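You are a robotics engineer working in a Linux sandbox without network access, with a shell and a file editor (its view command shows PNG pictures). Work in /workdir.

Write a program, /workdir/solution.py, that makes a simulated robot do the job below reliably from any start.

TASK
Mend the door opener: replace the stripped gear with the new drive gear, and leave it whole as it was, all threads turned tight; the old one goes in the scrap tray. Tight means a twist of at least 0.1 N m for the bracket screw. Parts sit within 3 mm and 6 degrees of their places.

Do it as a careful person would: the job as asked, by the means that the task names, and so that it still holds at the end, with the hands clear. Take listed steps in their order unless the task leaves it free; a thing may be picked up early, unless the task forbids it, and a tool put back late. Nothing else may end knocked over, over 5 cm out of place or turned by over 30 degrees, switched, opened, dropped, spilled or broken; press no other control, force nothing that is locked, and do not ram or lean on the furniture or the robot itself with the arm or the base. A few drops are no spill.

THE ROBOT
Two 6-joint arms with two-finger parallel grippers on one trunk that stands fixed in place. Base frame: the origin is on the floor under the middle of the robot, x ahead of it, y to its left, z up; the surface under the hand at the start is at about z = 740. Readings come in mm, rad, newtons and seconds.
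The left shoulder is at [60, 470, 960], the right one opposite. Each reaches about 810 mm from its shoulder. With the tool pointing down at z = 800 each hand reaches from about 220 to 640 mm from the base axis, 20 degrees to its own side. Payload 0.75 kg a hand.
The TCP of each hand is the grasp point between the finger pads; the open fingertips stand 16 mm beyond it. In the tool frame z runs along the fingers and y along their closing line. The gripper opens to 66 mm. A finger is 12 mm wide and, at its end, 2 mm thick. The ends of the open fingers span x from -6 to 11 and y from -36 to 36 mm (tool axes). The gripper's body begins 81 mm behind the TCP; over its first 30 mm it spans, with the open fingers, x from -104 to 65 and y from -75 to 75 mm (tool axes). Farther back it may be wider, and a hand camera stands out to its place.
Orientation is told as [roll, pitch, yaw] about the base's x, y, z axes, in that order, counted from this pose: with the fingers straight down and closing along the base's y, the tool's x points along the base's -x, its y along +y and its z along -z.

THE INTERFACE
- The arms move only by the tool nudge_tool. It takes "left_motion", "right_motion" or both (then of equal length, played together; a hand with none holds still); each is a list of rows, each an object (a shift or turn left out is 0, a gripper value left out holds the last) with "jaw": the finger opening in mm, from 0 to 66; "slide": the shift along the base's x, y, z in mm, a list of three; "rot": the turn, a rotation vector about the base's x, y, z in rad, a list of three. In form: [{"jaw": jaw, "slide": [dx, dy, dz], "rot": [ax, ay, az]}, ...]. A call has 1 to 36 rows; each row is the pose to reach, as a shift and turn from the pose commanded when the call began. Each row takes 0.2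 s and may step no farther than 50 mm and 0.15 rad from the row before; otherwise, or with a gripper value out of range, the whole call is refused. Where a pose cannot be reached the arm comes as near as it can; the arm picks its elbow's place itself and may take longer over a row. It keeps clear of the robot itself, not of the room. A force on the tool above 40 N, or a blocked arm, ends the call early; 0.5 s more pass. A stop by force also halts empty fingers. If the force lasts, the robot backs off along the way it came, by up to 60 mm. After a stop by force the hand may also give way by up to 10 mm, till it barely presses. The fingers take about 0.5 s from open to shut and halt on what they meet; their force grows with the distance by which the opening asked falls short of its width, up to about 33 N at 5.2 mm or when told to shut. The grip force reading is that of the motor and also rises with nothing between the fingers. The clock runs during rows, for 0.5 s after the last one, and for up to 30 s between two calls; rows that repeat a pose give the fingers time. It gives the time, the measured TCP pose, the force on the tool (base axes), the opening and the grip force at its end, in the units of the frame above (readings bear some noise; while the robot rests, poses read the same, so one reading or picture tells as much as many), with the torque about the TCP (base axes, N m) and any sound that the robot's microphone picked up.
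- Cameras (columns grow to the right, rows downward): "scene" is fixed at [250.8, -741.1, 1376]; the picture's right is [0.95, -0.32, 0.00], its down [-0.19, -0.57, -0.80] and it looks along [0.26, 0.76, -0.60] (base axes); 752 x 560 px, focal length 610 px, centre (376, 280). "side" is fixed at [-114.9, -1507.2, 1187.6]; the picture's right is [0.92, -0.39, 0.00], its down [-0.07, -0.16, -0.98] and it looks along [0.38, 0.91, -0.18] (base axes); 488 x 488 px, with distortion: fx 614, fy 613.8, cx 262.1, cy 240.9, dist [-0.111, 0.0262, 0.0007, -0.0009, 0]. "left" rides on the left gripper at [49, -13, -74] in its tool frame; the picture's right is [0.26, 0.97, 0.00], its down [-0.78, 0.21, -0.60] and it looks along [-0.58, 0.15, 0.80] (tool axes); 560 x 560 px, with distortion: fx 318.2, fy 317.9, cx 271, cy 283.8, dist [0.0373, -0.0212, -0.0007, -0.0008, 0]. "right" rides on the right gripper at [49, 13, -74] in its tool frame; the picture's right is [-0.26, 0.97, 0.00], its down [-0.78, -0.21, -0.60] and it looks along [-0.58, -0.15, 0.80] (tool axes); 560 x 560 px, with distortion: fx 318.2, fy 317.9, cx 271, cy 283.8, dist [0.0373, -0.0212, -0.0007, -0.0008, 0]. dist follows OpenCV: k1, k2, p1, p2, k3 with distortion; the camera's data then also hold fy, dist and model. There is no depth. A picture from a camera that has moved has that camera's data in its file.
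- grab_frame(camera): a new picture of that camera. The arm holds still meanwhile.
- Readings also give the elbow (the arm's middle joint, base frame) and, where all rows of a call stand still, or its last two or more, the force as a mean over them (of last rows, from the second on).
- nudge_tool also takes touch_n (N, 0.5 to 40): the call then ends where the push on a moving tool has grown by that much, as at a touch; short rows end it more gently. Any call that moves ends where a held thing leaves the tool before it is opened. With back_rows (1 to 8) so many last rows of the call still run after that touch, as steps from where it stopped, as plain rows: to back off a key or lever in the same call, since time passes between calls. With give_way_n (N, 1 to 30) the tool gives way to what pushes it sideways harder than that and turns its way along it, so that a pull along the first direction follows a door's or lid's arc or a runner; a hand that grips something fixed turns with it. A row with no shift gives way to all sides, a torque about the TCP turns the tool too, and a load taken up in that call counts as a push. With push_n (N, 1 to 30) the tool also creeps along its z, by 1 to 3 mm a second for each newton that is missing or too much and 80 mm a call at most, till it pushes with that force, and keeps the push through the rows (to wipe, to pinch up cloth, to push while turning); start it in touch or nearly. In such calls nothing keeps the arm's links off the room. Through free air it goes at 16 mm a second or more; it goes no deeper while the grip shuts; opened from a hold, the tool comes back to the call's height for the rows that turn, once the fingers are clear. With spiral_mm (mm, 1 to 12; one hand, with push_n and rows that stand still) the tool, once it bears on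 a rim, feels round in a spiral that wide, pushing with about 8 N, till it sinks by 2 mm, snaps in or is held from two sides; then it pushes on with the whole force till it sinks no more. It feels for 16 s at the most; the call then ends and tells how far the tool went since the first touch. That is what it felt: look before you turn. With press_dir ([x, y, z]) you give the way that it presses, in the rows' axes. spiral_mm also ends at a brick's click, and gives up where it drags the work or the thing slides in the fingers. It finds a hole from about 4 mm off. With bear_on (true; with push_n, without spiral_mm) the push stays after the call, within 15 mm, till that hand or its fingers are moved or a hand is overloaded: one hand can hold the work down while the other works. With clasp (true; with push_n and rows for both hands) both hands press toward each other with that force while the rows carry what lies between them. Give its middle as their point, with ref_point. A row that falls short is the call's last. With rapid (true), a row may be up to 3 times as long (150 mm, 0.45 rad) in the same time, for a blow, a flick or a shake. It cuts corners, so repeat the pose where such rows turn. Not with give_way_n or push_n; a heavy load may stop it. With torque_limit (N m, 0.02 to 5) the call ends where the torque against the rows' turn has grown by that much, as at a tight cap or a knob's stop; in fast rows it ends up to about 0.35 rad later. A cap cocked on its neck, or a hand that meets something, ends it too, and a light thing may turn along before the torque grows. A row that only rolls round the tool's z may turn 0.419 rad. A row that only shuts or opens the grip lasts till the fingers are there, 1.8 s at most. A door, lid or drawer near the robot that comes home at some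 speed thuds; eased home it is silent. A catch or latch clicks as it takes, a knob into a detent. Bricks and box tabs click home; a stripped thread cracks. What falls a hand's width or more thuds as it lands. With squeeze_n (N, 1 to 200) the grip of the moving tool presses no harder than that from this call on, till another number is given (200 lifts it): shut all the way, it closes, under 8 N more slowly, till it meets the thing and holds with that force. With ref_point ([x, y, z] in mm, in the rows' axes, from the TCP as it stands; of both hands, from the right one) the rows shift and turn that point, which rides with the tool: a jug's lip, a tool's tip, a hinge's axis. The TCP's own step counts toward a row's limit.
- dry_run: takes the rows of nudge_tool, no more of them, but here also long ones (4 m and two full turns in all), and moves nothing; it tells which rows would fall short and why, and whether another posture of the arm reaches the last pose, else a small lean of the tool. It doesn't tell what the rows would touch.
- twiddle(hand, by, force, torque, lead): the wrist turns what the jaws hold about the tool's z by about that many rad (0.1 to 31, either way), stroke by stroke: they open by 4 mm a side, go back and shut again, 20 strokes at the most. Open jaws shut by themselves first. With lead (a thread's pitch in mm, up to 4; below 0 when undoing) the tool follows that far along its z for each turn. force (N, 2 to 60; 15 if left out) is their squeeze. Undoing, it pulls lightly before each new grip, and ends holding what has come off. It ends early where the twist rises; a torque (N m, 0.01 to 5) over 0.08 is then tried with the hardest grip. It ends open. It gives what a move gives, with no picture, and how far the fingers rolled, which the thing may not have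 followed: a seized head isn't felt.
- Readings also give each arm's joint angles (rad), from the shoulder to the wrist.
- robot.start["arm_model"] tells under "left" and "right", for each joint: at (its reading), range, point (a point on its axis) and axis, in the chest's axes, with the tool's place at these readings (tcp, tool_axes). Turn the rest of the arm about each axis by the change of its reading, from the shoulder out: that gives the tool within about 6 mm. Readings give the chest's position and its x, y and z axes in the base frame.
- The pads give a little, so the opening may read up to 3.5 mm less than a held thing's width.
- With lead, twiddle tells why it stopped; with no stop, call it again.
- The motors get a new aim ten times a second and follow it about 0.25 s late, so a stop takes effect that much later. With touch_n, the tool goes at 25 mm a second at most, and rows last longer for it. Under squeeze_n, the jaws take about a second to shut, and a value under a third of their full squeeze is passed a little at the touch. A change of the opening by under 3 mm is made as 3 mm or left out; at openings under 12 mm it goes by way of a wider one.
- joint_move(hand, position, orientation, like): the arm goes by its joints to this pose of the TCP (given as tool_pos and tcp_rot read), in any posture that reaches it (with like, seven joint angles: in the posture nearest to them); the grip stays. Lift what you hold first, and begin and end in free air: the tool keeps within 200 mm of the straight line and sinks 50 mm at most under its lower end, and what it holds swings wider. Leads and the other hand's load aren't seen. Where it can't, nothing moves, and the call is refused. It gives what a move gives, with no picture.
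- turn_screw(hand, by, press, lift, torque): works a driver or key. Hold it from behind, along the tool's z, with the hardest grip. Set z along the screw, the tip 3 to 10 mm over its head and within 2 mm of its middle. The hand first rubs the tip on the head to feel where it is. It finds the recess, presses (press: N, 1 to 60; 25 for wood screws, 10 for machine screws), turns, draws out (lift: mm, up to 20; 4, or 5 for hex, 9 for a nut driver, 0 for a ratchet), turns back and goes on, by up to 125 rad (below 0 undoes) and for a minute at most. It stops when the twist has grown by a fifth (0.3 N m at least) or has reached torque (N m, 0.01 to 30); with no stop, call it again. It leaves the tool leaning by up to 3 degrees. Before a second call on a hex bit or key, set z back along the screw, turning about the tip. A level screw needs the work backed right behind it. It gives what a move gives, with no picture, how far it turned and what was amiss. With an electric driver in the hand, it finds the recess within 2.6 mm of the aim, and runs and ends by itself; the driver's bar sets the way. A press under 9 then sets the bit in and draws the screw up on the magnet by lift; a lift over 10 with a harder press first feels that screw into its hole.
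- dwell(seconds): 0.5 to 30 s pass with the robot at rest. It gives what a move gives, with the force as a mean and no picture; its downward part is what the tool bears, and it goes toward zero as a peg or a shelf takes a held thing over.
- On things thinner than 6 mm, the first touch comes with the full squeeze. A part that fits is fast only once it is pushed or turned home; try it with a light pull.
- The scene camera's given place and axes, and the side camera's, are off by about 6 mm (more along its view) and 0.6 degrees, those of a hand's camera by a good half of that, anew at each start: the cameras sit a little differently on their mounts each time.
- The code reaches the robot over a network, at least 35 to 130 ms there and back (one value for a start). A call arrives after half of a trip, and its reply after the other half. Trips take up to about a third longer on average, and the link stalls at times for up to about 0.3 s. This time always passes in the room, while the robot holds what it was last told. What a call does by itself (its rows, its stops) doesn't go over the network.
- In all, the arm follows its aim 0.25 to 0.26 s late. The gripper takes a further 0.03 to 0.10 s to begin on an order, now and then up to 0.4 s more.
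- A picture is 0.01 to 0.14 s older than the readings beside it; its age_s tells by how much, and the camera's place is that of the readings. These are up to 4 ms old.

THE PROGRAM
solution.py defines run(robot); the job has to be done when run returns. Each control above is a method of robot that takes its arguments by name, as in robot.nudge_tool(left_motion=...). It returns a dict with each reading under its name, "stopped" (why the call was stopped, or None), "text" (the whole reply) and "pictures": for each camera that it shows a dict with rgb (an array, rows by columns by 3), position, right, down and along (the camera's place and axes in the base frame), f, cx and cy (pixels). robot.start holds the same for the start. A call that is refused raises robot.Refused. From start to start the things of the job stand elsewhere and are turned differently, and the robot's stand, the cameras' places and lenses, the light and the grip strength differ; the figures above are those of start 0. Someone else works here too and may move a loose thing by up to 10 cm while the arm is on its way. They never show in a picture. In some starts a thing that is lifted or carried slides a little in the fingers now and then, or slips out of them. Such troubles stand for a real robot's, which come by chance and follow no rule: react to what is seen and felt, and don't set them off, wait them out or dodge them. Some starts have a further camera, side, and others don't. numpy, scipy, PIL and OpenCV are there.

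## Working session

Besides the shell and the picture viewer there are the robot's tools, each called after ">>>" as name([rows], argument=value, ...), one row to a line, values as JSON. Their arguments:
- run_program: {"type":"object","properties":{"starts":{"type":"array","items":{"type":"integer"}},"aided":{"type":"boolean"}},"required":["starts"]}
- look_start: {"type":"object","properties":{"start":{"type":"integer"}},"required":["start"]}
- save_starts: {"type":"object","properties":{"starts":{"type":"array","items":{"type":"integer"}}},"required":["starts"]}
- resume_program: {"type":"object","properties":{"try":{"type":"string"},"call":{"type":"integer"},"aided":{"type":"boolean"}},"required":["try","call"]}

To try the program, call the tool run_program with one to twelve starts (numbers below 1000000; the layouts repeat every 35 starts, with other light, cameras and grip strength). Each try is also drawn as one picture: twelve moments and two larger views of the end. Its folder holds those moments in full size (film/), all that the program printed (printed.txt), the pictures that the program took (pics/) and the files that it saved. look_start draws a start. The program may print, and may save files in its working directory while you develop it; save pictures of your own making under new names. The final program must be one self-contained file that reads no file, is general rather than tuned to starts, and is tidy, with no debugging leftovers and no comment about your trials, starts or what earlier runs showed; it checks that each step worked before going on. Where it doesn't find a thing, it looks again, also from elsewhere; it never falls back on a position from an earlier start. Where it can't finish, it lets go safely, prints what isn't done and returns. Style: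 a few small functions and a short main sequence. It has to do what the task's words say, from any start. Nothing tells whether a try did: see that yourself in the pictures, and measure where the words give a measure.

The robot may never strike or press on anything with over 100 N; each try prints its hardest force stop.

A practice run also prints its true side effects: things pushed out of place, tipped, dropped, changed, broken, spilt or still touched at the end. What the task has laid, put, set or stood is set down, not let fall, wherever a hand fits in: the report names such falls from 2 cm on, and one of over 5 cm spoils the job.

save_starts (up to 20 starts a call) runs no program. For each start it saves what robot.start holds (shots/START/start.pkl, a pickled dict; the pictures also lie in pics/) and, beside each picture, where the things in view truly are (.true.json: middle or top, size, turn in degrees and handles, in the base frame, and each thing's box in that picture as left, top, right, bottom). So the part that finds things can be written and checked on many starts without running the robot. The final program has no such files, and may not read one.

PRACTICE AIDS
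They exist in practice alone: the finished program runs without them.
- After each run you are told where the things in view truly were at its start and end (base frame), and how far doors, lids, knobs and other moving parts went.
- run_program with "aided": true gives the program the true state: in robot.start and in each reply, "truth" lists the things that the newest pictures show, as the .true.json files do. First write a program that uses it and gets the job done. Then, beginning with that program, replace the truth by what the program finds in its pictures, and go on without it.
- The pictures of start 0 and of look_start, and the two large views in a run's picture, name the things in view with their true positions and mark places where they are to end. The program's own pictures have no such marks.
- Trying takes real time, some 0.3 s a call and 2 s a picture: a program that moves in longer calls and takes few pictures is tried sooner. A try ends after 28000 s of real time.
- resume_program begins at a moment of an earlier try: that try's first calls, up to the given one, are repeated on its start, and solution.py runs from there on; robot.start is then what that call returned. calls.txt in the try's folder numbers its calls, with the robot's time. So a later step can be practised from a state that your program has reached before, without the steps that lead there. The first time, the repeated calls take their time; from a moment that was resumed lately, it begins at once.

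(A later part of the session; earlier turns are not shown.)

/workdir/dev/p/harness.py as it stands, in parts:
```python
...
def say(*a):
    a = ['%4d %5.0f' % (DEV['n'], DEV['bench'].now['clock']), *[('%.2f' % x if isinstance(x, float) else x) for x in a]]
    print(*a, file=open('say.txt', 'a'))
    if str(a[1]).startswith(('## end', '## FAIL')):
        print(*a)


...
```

>>> run_program(starts=[0,1,3,7,9,10,11,15], aided=true)

```text
start 0: the program ran to its end; ended at 466 s after 246 calls; force stops 0; side effects: none; picture: runs/050_start0/film.png
truly, at the start (base frame, mm): new drive gear middle [483.0, 324.0, 755.0], turned -6.0 degrees; bearing bracket middle [450.0, -40.0, 818.0], turned -90.0 degrees; chain sprocket middle [450.0, -40.0, 833.0], turned -90.0 degrees; bracket screw middle [450.0, -98.0, 811.0], turned -90.0 degrees; shaft cap middle [450.0, -40.0, 851.0], turned -90.0 degrees; stripped gear middle [450.0, -40.0, 789.0], turned -90.0 degrees; scrap tray inside top [547.0, -323.0, 744.0], turned 4.0 degrees; cross screwdriver middle [424.0, -339.0, 848.0], turned -96.0 degrees; screw block middle [408.0, -278.0, 775.0], turned -78.0 degrees; scrap tray middle [547.0, -323.0, 754.0], turned -86.0 degrees
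truly, at the end (base frame, mm): new drive gear middle [450.0, -40.0, 789.0], turned -35.0 degrees; bearing bracket middle [294.0, -3.0, 763.0], turned -115.0 degrees; chain sprocket middle [292.0, -2.0, 748.0], turned -76.0 degrees; bracket screw middle [320.0, 49.0, 756.0], turned -135.0 degrees; bracket screw middle [268.0, -55.0, 756.0], turned -79.0 degrees; shaft cap middle [340.0, -40.0, 748.0], turned -81.0 degrees; stripped gear middle [551.0, -318.0, 759.0], turned -119.0 degrees; scrap tray inside top [547.0, -323.0, 744.0], turned 4.0 degrees; screw block middle [408.0, -278.0, 775.0], turned -78.0 degrees; cross screwdriver middle [424.0, -339.0, 848.0], turned -96.0 degrees; scrap tray middle [547.0, -323.0, 754.0], turned -86.0 degrees; leaflet middle [799.0, -71.0, 873.0], turned -79.0 degrees
art, grip, start)
    ~~~~^^^^^^^^^^^^^^^^^^^^^^^^
  File "solution.py", line 874, in take
    raise Missed(f'the {part.name} is not where it was')
<run_path>.Missed: the new gear is not where it was

 246   466 ## FAILED in 8

start 1: the program ran to its end; ended at 592 s after 297 calls; force stops 0; side effects: opn bridge is still touched; picture: runs/050_start1/film.png
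truly, at the start (base frame, mm): new drive gear middle [377.0, 179.0, 755.0], turned -69.0 degrees; bearing bracket middle [450.0, -90.0, 818.0], turned -90.0 degrees; chain sprocket middle [450.0, -90.0, 833.0], turned -90.0 degrees; bracket screw middle [450.0, -32.0, 811.0], turned -90.0 degrees; bracket screw middle [450.0, -148.0, 811.0], turned -90.0 degrees; shaft cap middle [450.0, -90.0, 851.0], turned -90.0 degrees; stripped gear middle [450.0, -90.0, 789.0], turned -90.0 degrees; scrap tray inside top [601.0, -303.0, 744.0], turned 0.0 degrees; cross screwdriver middle [458.0, -364.0, 848.0], turned -91.0 degrees; screw block middle [437.0, -304.0, 775.0], turned -73.0 degrees
truly, at the end (base frame, mm): new drive gear middle [450.0, -90.0, 789.0], turned -158.0 degrees; bearing bracket middle [450.0, -88.0, 875.0], turned -90.0 degrees; chain sprocket middle [294.0, -31.0, 748.0], turned -73.0 degrees; bracket screw middle [450.0, -30.0, 867.0], turned -88.0 degrees; bracket screw middle [450.0, -146.0, 867.0], turned -79.0 degrees; shaft cap middle [329.0, -93.0, 748.0], turned -80.0 degrees; stripped gear middle [606.0, -301.0, 759.0], turned -77.0 degrees; scrap tray inside top [601.0, -303.0, 744.0], turned 0.0 degrees; screw block middle [437.0, -304.0, 775.0], turned -73.0 degrees; cross screwdriver middle [458.0, -364.0, 848.0], turned -91.0 degrees; scrap tray middle [601.0, -303.0, 754.0], turned -90.0 degrees; leaflet middle [817.0, -170.0, 873.0], turned -82.0 degrees
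   put(arm, part, grip, end)
    ~~~^^^^^^^^^^^^^^^^^^^^^^
  File "solution.py", line 916, in put
    raise Missed(f'the {part.name} does not go down')
<run_path>.Missed: the bracket does not go down

 297   592 ## FAILED in 9

start 3: the program ran to its end; ended at 840 s after 476 calls; force stops 0; side effects: opn driver is still touched; picture: runs/050_start3/film.png
truly, at the start (base frame, mm): new drive gear middle [480.0, 429.0, 755.0], turned -46.0 degrees; bearing bracket middle [450.0, 60.0, 818.0], turned -90.0 degrees; chain sprocket middle [450.0, 60.0, 833.0], turned -90.0 degrees; bracket screw middle [450.0, 118.0, 811.0], turned -90.0 degrees; bracket screw middle [450.0, 2.0, 811.0], turned -90.0 degrees; shaft cap middle [450.0, 60.0, 851.0], turned -90.0 degrees; stripped gear middle [450.0, 60.0, 789.0], turned -90.0 degrees; scrap tray inside top [545.0, -194.0, 744.0], turned 16.0 degrees; cross screwdriver middle [352.0, -187.0, 848.0], turned -95.0 degrees; screw block middle [334.0, -126.0, 775.0], turned -77.0 degrees; scrap tray middle [545.0, -194.0, 754.0], turned -74.0 degrees
truly, at the end (base frame, mm): new drive gear middle [450.0, 60.0, 789.0], turned -133.0 degrees; bearing bracket middle [450.0, 60.0, 818.0], turned -91.0 degrees; chain sprocket middle [329.0, 167.0, 748.0], turned -88.0 degrees; bracket screw middle [450.0, 118.0, 811.0], turned -117.0 degrees; bracket screw middle [450.0, 2.0, 811.0], turned -164.0 degrees; shaft cap middle [341.0, 62.0, 748.0], turned -99.0 degrees; stripped gear middle [547.0, -193.0, 759.0], turned -111.0 degrees; scrap tray inside top [545.0, -194.0, 744.0], turned 16.0 degrees; cross screwdriver middle [439.0, 94.0, 938.0], turned 28.0 degrees; screw block middle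 [334.0, -127.0, 775.0], turned -77.0 degrees; scrap tray middle [545.0, -194.0, 754.0], turned -74.0 degrees; leaflet middle [787.0, 200.0, 873.0], turned -88.0 degrees
~^^^^^^^^^^^^^^^^^^^^^^^^^^^^^^^^^^^^^
  File "solution.py", line 1070, in hover
    raise Missed('the tip of the screwdriver was not seen')
<run_path>.Missed: the tip of the screwdriver was not seen

 476   840 ## FAILED in 14

start 7: the program ran to its end; ended at 422 s after 223 calls; force stops 0; side effects: none; picture: runs/050_start7/film.png
truly, at the start (base frame, mm): new drive gear middle [641.0, 381.0, 755.0], turned -109.0 degrees; bearing bracket middle [450.0, -40.0, 818.0], turned -90.0 degrees; chain sprocket middle [450.0, -40.0, 833.0], turned -90.0 degrees; bracket screw middle [450.0, -98.0, 811.0], turned -90.0 degrees; shaft cap middle [450.0, -40.0, 851.0], turned -90.0 degrees; stripped gear middle [450.0, -40.0, 789.0], turned -90.0 degrees; scrap tray inside top [575.0, -323.0, 744.0], turned -16.0 degrees; cross screwdriver middle [345.0, -405.0, 848.0], turned -97.0 degrees; screw block middle [330.0, -343.0, 775.0], turned -79.0 degrees; leaflet middle [692.0, 30.0, 873.0], turned -89.0 degrees; scrap tray middle [575.0, -323.0, 754.0], turned -106.0 degrees
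truly, at the end (base frame, mm): new drive gear middle [641.0, 381.0, 755.0], turned -109.0 degrees; bearing bracket middle [294.0, -3.0, 763.0], turned -119.0 degrees; chain sprocket middle [294.0, -2.0, 748.0], turned -82.0 degrees; bracket screw middle [266.0, -53.0, 756.0], turned -141.0 degrees; shaft cap middle [340.0, -39.0, 748.0], turned -82.0 degrees; stripped gear middle [580.0, -320.0, 759.0], turned -161.0 degrees; scrap tray inside top [575.0, -323.0, 744.0], turned -16.0 degrees; cross screwdriver middle [345.0, -405.0, 848.0], turned -97.0 degrees; screw block middle [330.0, -343.0, 775.0], turned -79.0 degrees; leaflet middle [692.0, 30.0, 873.0], turned -89.0 degrees; scrap tray middle [575.0, -323.0, 754.0], turned -106.0 degrees
move
    take(arm, part, grip, start)
    ~~~~^^^^^^^^^^^^^^^^^^^^^^^^
  File "solution.py", line 876, in take
    raise Missed(f'the {part.name} has moved')
<run_path>.Missed: the new gear has moved

 223   422 ## FAILED in 8

start 9: the program ran to its end; ended at 390 s after 198 calls; force stops 0; side effects: none; picture: runs/050_start9/film.png
truly, at the start (base frame, mm): new drive gear middle [350.0, 224.0, 755.0], turned -66.0 degrees; bearing bracket middle [400.0, -40.0, 818.0], turned -90.0 degrees; chain sprocket middle [400.0, -40.0, 833.0], turned -90.0 degrees; bracket screw middle [400.0, 18.0, 811.0], turned -90.0 degrees; bracket screw middle [400.0, -98.0, 811.0], turned -90.0 degrees; shaft cap middle [400.0, -40.0, 851.0], turned -90.0 degrees; stripped gear middle [400.0, -40.0, 789.0], turned -90.0 degrees; scrap tray inside top [476.0, -228.0, 744.0], turned -8.0 degrees; cross screwdriver middle [318.0, -344.0, 848.0], turned -108.0 degrees; screw block middle [315.0, -280.0,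 775.0], turned -90.0 degrees; scrap tray middle [476.0, -228.0, 754.0], turned -98.0 degrees
truly, at the end (base frame, mm): new drive gear middle [350.0, 224.0, 755.0], turned -66.0 degrees; bearing bracket middle [278.0, 48.0, 763.0], turned -92.0 degrees; chain sprocket middle [278.0, 47.0, 748.0], turned -74.0 degrees; bracket screw middle [280.0, 107.0, 756.0], turned -119.0 degrees; bracket screw middle [277.0, -9.0, 756.0], turned -108.0 degrees; shaft cap middle [289.0, -58.0, 748.0], turned -80.0 degrees; stripped gear middle [400.0, -40.0, 789.0], turned -90.0 degrees; scrap tray inside top [476.0, -228.0, 744.0], turned -8.0 degrees; scrap tray middle [476.0, -228.0, 754.0], turned -98.0 degrees; screw block middle [315.0, -280.0, 775.0], turned -90.0 degrees; leaflet middle [705.0, -40.0, 873.0], turned -92.0 degrees; cross screwdriver middle [318.0, -344.0, 848.0], turned -108.0 degrees
grip, start)
    ~~~~^^^^^^^^^^^^^^^^^^^^^^^^
  File "solution.py", line 874, in take
    raise Missed(f'the {part.name} is not where it was')
<run_path>.Missed: the stripped gear is not where it was

 198   390 ## FAILED in 7

start 10: the program ran to its end; ended at 902 s after 542 calls; force stops 0; side effects: opn driver is still touched; picture: runs/050_start10/film.png
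truly, at the start (base frame, mm): new drive gear middle [523.0, 304.0, 755.0], turned 75.0 degrees; bearing bracket middle [400.0, 10.0, 818.0], turned -90.0 degrees; chain sprocket middle [400.0, 10.0, 833.0], turned -90.0 degrees; bracket screw middle [400.0, 68.0, 811.0], turned -90.0 degrees; bracket screw middle [400.0, -48.0, 811.0], turned -90.0 degrees; shaft cap middle [400.0, 10.0, 851.0], turned -90.0 degrees; stripped gear middle [400.0, 10.0, 789.0], turned -90.0 degrees; scrap tray inside top [634.0, -214.0, 744.0], turned -9.0 degrees; cross screwdriver middle [335.0, -335.0, 848.0], turned -112.0 degrees; screw block middle [337.0, -271.0, 775.0], turned -94.0 degrees; scrap tray middle [634.0, -214.0, 754.0], turned -99.0 degrees
truly, at the end (base frame, mm): new drive gear middle [401.0, 10.0, 789.0], turned 8.0 degrees; bearing bracket middle [400.0, 11.0, 818.0], turned -91.0 degrees; chain sprocket middle [272.0, 133.0, 748.0], turned -94.0 degrees; bracket screw middle [400.0, 68.0, 811.0], turned -120.0 degrees; bracket screw middle [400.0, -48.0, 811.0], turned -175.0 degrees; shaft cap middle [283.0, 14.0, 748.0], turned -101.0 degrees; stripped gear middle [637.0, -217.0, 759.0], turned -114.0 degrees; scrap tray inside top [634.0, -214.0, 744.0], turned -9.0 degrees; cross screwdriver middle [391.0, 55.0, 940.0], turned 43.0 degrees; screw block middle [337.0, -271.0, 775.0], turned -94.0 degrees; leaflet middle [776.0, 105.0, 873.0], turned -97.0 degrees; scrap tray middle [634.0, -214.0, 754.0], turned -99.0 degrees
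~^^^^^^^^^^^^^^^^^^^^^^^^^^^^^^^^^^^^^
  File "solution.py", line 1070, in hover
    raise Missed('the tip of the screwdriver was not seen')
<run_path>.Missed: the tip of the screwdriver was not seen

 542   902 ## FAILED in 14

start 11: the program ran to its end; ended at 888 s after 507 calls; force stops 2, the hardest at 40 N; side effects: none; picture: runs/050_start11/film.png
truly, at the start (base frame, mm): new drive gear middle [670.0, 300.0, 755.0], turned -31.0 degrees; bearing bracket middle [450.0, -90.0, 818.0], turned -90.0 degrees; chain sprocket middle [450.0, -90.0, 833.0], turned -90.0 degrees; bracket screw middle [450.0, -32.0, 811.0], turned -90.0 degrees; bracket screw middle [450.0, -148.0, 811.0], turned -90.0 degrees; shaft cap middle [450.0, -90.0, 851.0], turned -90.0 degrees; stripped gear middle [450.0, -90.0, 789.0], turned -90.0 degrees; scrap tray inside top [519.0, -331.0, 744.0], turned -7.0 degrees; cross screwdriver middle [352.0, -446.0, 848.0], turned -130.0 degrees; screw block middle [373.0, -386.0, 775.0], turned -112.0 degrees
truly, at the end (base frame, mm): new drive gear middle [450.0, -90.0, 789.0], turned -134.0 degrees; bearing bracket middle [450.0, -89.0, 818.0], turned -89.0 degrees; chain sprocket middle [340.0, 0.0, 748.0], turned -68.0 degrees; bracket screw middle [450.0, -32.0, 811.0], turned -166.0 degrees; bracket screw middle [450.0, -148.0, 811.0], turned -162.0 degrees; shaft cap middle [343.0, -96.0, 748.0], turned -82.0 degrees; stripped gear middle [520.0, -332.0, 759.0], turned -77.0 degrees; scrap tray inside top [519.0, -331.0, 744.0], turned -7.0 degrees; screw block middle [373.0, -386.0, 775.0], turned -112.0 degrees; scrap tray middle [519.0, -331.0, 754.0], turned -97.0 degrees; cross screwdriver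 middle [345.0, -445.0, 848.0], turned -61.0 degrees
move
    take(arm, part, grip, start)
    ~~~~^^^^^^^^^^^^^^^^^^^^^^^^
  File "solution.py", line 876, in take
    raise Missed(f'the {part.name} has moved')
<run_path>.Missed: the sprocket has moved

 507   888 ## FAILED in 16

start 15: the program ran to its end; ended at 917 s after 564 calls; force stops 0; side effects: opn driver is still touched; picture: runs/050_start15/film.png
truly, at the start (base frame, mm): new drive gear middle [464.0, 322.0, 755.0], turned -63.0 degrees; bearing bracket middle [400.0, 60.0, 818.0], turned -90.0 degrees; chain sprocket middle [400.0, 60.0, 833.0], turned -90.0 degrees; bracket screw middle [400.0, 118.0, 811.0], turned -90.0 degrees; bracket screw middle [400.0, 2.0, 811.0], turned -90.0 degrees; shaft cap middle [400.0, 60.0, 851.0], turned -90.0 degrees; stripped gear middle [400.0, 60.0, 789.0], turned -90.0 degrees; scrap tray inside top [529.0, -180.0, 744.0], turned 1.0 degrees; cross screwdriver middle [404.0, -317.0, 848.0], turned -94.0 degrees; screw block middle [386.0, -256.0, 775.0], turned -76.0 degrees; scrap tray middle [529.0, -180.0, 754.0], turned -89.0 degrees; leaflet middle [742.0, -42.0, 873.0], turned -87.0 degrees
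truly, at the end (base frame, mm): new drive gear middle [400.0, 60.0, 789.0], turned -96.0 degrees; bearing bracket middle [400.0, 59.0, 818.0], turned -90.0 degrees; chain sprocket middle [273.0, 177.0, 748.0], turned -93.0 degrees; bracket screw middle [400.0, 118.0, 811.0], turned -114.0 degrees; bracket screw middle [400.0, 2.0, 811.0], turned -170.0 degrees; shaft cap middle [286.0, 56.0, 748.0], turned -101.0 degrees; stripped gear middle [534.0, -180.0, 759.0], turned -96.0 degrees; scrap tray inside top [529.0, -180.0, 744.0], turned 1.0 degrees; cross screwdriver middle [379.0, 83.0, 934.0], turned 73.0 degrees; scrap tray middle [529.0, -180.0, 754.0], turned -89.0 degrees; screw block middle [386.0, -256.0, 775.0], turned -76.0 degrees; leaflet middle [742.0, -42.0, 873.0], turned -87.0 degrees
~^^^^^^^^^^^^^^^^^^^^^^^^^^^^^^^^^^^^^
  File "solution.py", line 1070, in hover
    raise Missed('the tip of the screwdriver was not seen')
<run_path>.Missed: the tip of the screwdriver was not seen

 564   916 ## FAILED in 14
```

```bash
cd /workdir/runs; cat > ../dev/tl.sh <<'E'
#!/bin/bash
# tl.sh run start n : last n lines before the traceback
f=/workdir/runs/$(printf %03d $1)_start$2/say.txt
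echo "=== $1:$2"; sed '/Traceback/,$d' $f | grep -v "  route " | tail -n $3 | cut -c1-190
E
chmod +x ../dev/tl.sh; for s in 0 7 9 11; do ../dev/tl.sh 50 $s 7; done; ../dev/tl.sh 50 1 30; for s in 3 10 15; do ../dev/tl.sh 50 $s 7; done; grep STOPPED 050*/say.txt
```

```text
=== 50:0
 239   452    lower [-0.06 -1.32  1.05] [-7.8 10.8 10.4]
 239   452 pressed [-0.06 -1.32  1.05] [-7.8 10.8 10.4]
 242   457   locate left [-0.03 -0.1  -0.18] [ 0.01 -0.01 -0.03] 0.96 [0.29 0.43 0.26]
 242   457 spot on shaft new gear [-0.35 -0.73 -0.24] [ 0.03 -0.05  0.  ] 0.59
 242   457 choose new gear right cost 41.70 tilt 12.03 [(array([453., -26., 774.]), np.float64(0.75), 11), (array([453., -26., 774.]), np.float64(0.75), 11)]
 246   466   locate right [-0.14  0.02 -0.16] [-0.01  0.02 -0.  ] 0.70 [0.45 0.57 0.23]
 246   466 spot on shaft new gear [-0.02 -0.    0.35] [ 0.03  0.01 -0.  ] 0.57
=== 50:7
 219   413   locate right [0. 0. 0.] [0. 0. 0.] 0.00 [3.11 4.08 2.03]
 219   413 spot stripped gear [ 5.06  2.25 -0.8 ] [ 0.01  0.04 -0.  ] 0.87
 219   413    * stripped gear [580.0, -320.0, 759.0] -161.00 0
 219   413 ## 8 fit the new gear
 219   413 choose new gear left cost 43.43 tilt 24.06 [(array([659., 410., 740.]), np.float64(0.0), 49), (array([464., -38., 774.]), np.float64(0.0), 14)]
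 223   422   locate left [0. 0. 0.] [0. 0. 0.] 0.00 [4.5  5.9  2.76]
 223   422 spot new gear [-14.67 -25.38   3.88] [  0.06  -0.04 -90.  ] 0.85
=== 50:9
 195   385    * scrap tray inside None -8.00 None
 195   385    * scrap tray [476.0, -228.0, 754.0] -98.00 0
 195   385 ## 7 put the stripped gear in the tray
 195   385 choose stripped gear right cost 8.25 tilt 0.00 [(array([395., -30., 774.]), np.float64(0.7), 12), (array([ 474., -221.,  744.]), np.float64(0.0), 63)]
 198   390   locate right [-2.09  1.93 -0.86] [0.23 0.31 0.14] 0.69 [0.61 1.09 0.28]
 198   390 spot on shaft stripped gear [-0.29 -0.32  0.16] [ 0.01  0.   -0.  ] 0.58
 198   390    * stripped gear [400.0, -40.0, 789.0] -90.00 0
=== 50:11
 501   875    lower [2.47 1.13 1.07] [-5.8  1.6 16.1]
 501   875 stood [2.47 1.13 1.07] [-5.8  1.6 16.1]
 503   881 ## 16 put the sprocket back
 503   881 choose sprocket right cost 0.00 tilt 0.00 [(array([306., -51., 742.]), np.float64(0.0), 57), (array([463., -97., 825.]), np.float64(-0.0), 48)]
 507   888   locate right [-0.3  -1.75 -0.98] [-0.3   0.06  0.03] 0.42 [0.65 1.34 0.91]
 507   888 spot sprocket [46.38 46.8  -0.9 ] [-0.03  0.13 -0.  ] 0.71
 507   888    * chain sprocket [340.0, 0.0, 748.0] -68.00 0
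=== 50:1
 267   520 spot bracket [-0.22 -0.14  0.39] [-0.12  0.11 -0.04] 0.94
 267   520    * bearing bracket [294.0, -30.0, 763.0] -117.00 0
 267   520    * bracket screw [322.0, 22.0, 756.0] -116.00 0
 267   520    * bracket screw [269.0, -81.0, 756.0] -106.00 0
 271   526 pinched bracket [-0.12 -0.68  0.28] 39.8 [-4.  -7.3  1.9]
 276   535   locate right [ 0.66 -3.6  -1.11] [-0.55  0.17 -0.17] 0.64 [0.59 0.92 0.32]
 276   535 in hand bracket [-0.71  0.2   0.14] [-0.08  0.42  0.09] 0.91 at [450.65 -86.91 871.28] 39.8
 276   535    * bearing bracket [450.0, -90.0, 877.0] -90.00 0
 276   535    * bracket screw [451.0, -32.0, 870.0] -88.00 0
 276   535    * bracket screw [451.0, -148.0, 870.0] -79.00 0
 278   537 over [ 0.4  -0.81  0.58] [-0.35  0.22  0.12]
 279   540    lower [ 1.02  0.09 46.16] [0.9 0.7 0.7]
 280   542    lower [ 2.64  1.57 40.53] [ 1.3  0.5 13.5]
 281   544    lower [ 2.87  1.66 40.6 ] [ 0.6 -0.1 18.2]
 282   548     rock [ 3.57  2.37 40.49] [-3.5 -4.4 14.1]
 283   550    lower [ 3.58  2.47 40.4 ] [ 0.1  0.5 14.5]
 284   554     rock [ 3.87  2.76 40.4 ] [-7.1 -5.8 12.7]
 285   556    lower [ 3.86  2.85 40.4 ] [-5.5 -6.8 14.1]
 286   560     rock [ 4.17  3.07 40.39] [-4.7 -3.9 13.6]
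 287   562    lower [ 4.16  3.15 40.39] [ 3.9  2.7 16.9]
 288   566     rock [ 3.37  2.27 40.4 ] [-5.7 -5.7 12.8]
 289   568    lower [ 3.46  2.36 40.4 ] [-2.1 -2.  15.3]
 290   572     rock [ 2.97  2.17 40.31] [-6.5 -6.3 13.6]
 291   574    lower [ 3.09  2.27 40.29] [-3.7 -3.3 15.6]
 292   578     rock [ 3.6   2.57 40.59] [-6.5 -6.6 14.5]
 293   580    lower [ 3.49  2.66 40.6 ] [-1.1  0.2 14.2]
 294   584     rock [ 2.76  2.46 40.31] [-6.4 -5.1 12.9]
 295   586    lower [ 2.86  2.55 40.31] [-6.2 -6.6 14.4]
 296   590     rock [ 1.66  1.96 40.32] [-9.8 -8.7 15.1]
 296   590 pressed [ 1.66  1.96 40.32] [-9.8 -8.7 15.1]
=== 50:3
 467   829    -0.90 [10.47  0.27  3.34] [-3.96 -9.24  6.27] 0.09 22.6 [-117.0]
 470   836   locate right [-0.28  0.03 -0.  ] [0.05 0.04 0.01] 0.63 [0.45 0.4  0.51]
 472   837   locate right [ 0.24 -0.29 -0.37] [-0.04 -0.   -0.03] 0.64 [0.41 0.35 0.47]
 472   837 dark [297.73  82.14] [  9  25 166] 0.3877144
 474   839   locate right [-0.08 -0.14 -0.07] [-0.01  0.04 -0.  ] 0.66 [0.43 0.35 0.48]
 476   840   locate right [0.23 0.02 0.35] [ 0.05 -0.07 -0.03] 0.63 [0.4  0.32 0.42]
 476   840 dark [299.6   85.01] [ 5 26 88] 0.43096602
=== 50:10
 532   892 ## 14 tighten the left screw
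 536   898   locate right [-0.48  0.12 -0.02] [ 0.03  0.01 -0.01] 0.70 [0.49 0.45 0.45]
 538   900   locate right [0.02 0.04 0.24] [ 0.   -0.1  -0.02] 0.68 [0.46 0.42 0.4 ]
 538   900 dark [286.22 122.01] [ 17  22 189] 0.47903913
 540   901   locate right [-0.18  0.22  0.45] [ 0.06 -0.02 -0.01] 0.70 [0.45 0.44 0.39]
 542   902   locate right [-0.02 -0.1  -0.24] [-0.04 -0.01 -0.01] 0.69 [0.42 0.39 0.37]
 542   902 dark [287.11 124.26] [ 17  22 210] 0.47140378
=== 50:15
 553   902    -0.90 [ -5.19   0.37 -11.79] [-2.08 -4.03 -0.25] 0.02 22.4 [-114.0]
 558   913   locate right [ 0.1  -0.15 -0.04] [-0.03 -0.04 -0.03] 0.66 [0.36 0.36 0.46]
 560   914   locate right [-0.04 -0.01 -0.02] [-0.    0.01 -0.01] 0.71 [0.34 0.34 0.4 ]
 560   914 dark [236.73  91.77] [ 19  22 243] 0.37182653
 562   915   locate right [ 0.16 -0.01  0.25] [ 0.02 -0.04 -0.01] 0.68 [0.36 0.36 0.42]
 564   916   locate right [-0.23  0.01 -0.29] [-0.05  0.05  0.02] 0.70 [0.33 0.32 0.36]
 564   916 dark [241.51  93.25] [ 11  21 124] 0.5720697
050_start10/say.txt: 317   608 STOPPED stopped in row 8 (right hand): the held thing left the tool; the commanded pose is now the measured one [407.79 -45.73 832.34] 0.0
050_start10/say.txt: 368   713 STOPPED stopped in row 7 (left hand): the held thing left the tool; the commanded pose is now the measured one [393.9   68.31 831.37] 0.0
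050_start11/say.txt: 321   610 STOPPED stopped in row 18 (right hand): the held thing left the tool; the commanded pose is now the measured one [ 459.1  -147.43  832.47] 0.0
050_start11/say.txt: 373   715 STOPPED stopped in row 10 (right hand): the held thing left the tool; the commanded pose is now the measured one [466.77 -44.8  832.29] 0.0
050_start11/say.txt: 376   723 STOPPED stopped in row 6 (right hand): the force on the tool passed its limit at 40 N (the readings are from after the stop); the commanded pose is now the measured one [470.51 -47.23 833.48] 9.9
050_start11/say.txt: 387   739 STOPPED stopped in row 13 (right hand): the force on the tool passed its limit at 40 N (the readings are from after the stop); the commanded pose is now the measured one [457.14 -44.01 832.3 ] 0.0
050_start15/say.txt: 339   625 STOPPED stopped in row 12 (left hand): the held thing left the tool; the commanded pose is now the measured one [392.3    3.05 831.76] 0.0
050_start15/say.txt: 386   722 STOPPED stopped in row 18 (left hand): the held thing left the tool; the commanded pose is now the measured one [406.07 121.1  832.68] 0.0
050_start3/say.txt: 305   594 STOPPED stopped in row 8 (right hand): the held thing left the tool; the commanded pose is now the measured one [447.78  -8.2  833.8 ] 0.0
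050_start3/say.txt: 318   612 STOPPED stopped in row 17 (right hand): the held thing left the tool; the commanded pose is now the measured one [441.9   -2.5  837.99] 0.0
050_start3/say.txt: 365   710 STOPPED stopped in row 17 (left hand): the held thing left the tool; the commanded pose is now the measured one [448.98 114.43 831.75] 0.0
```

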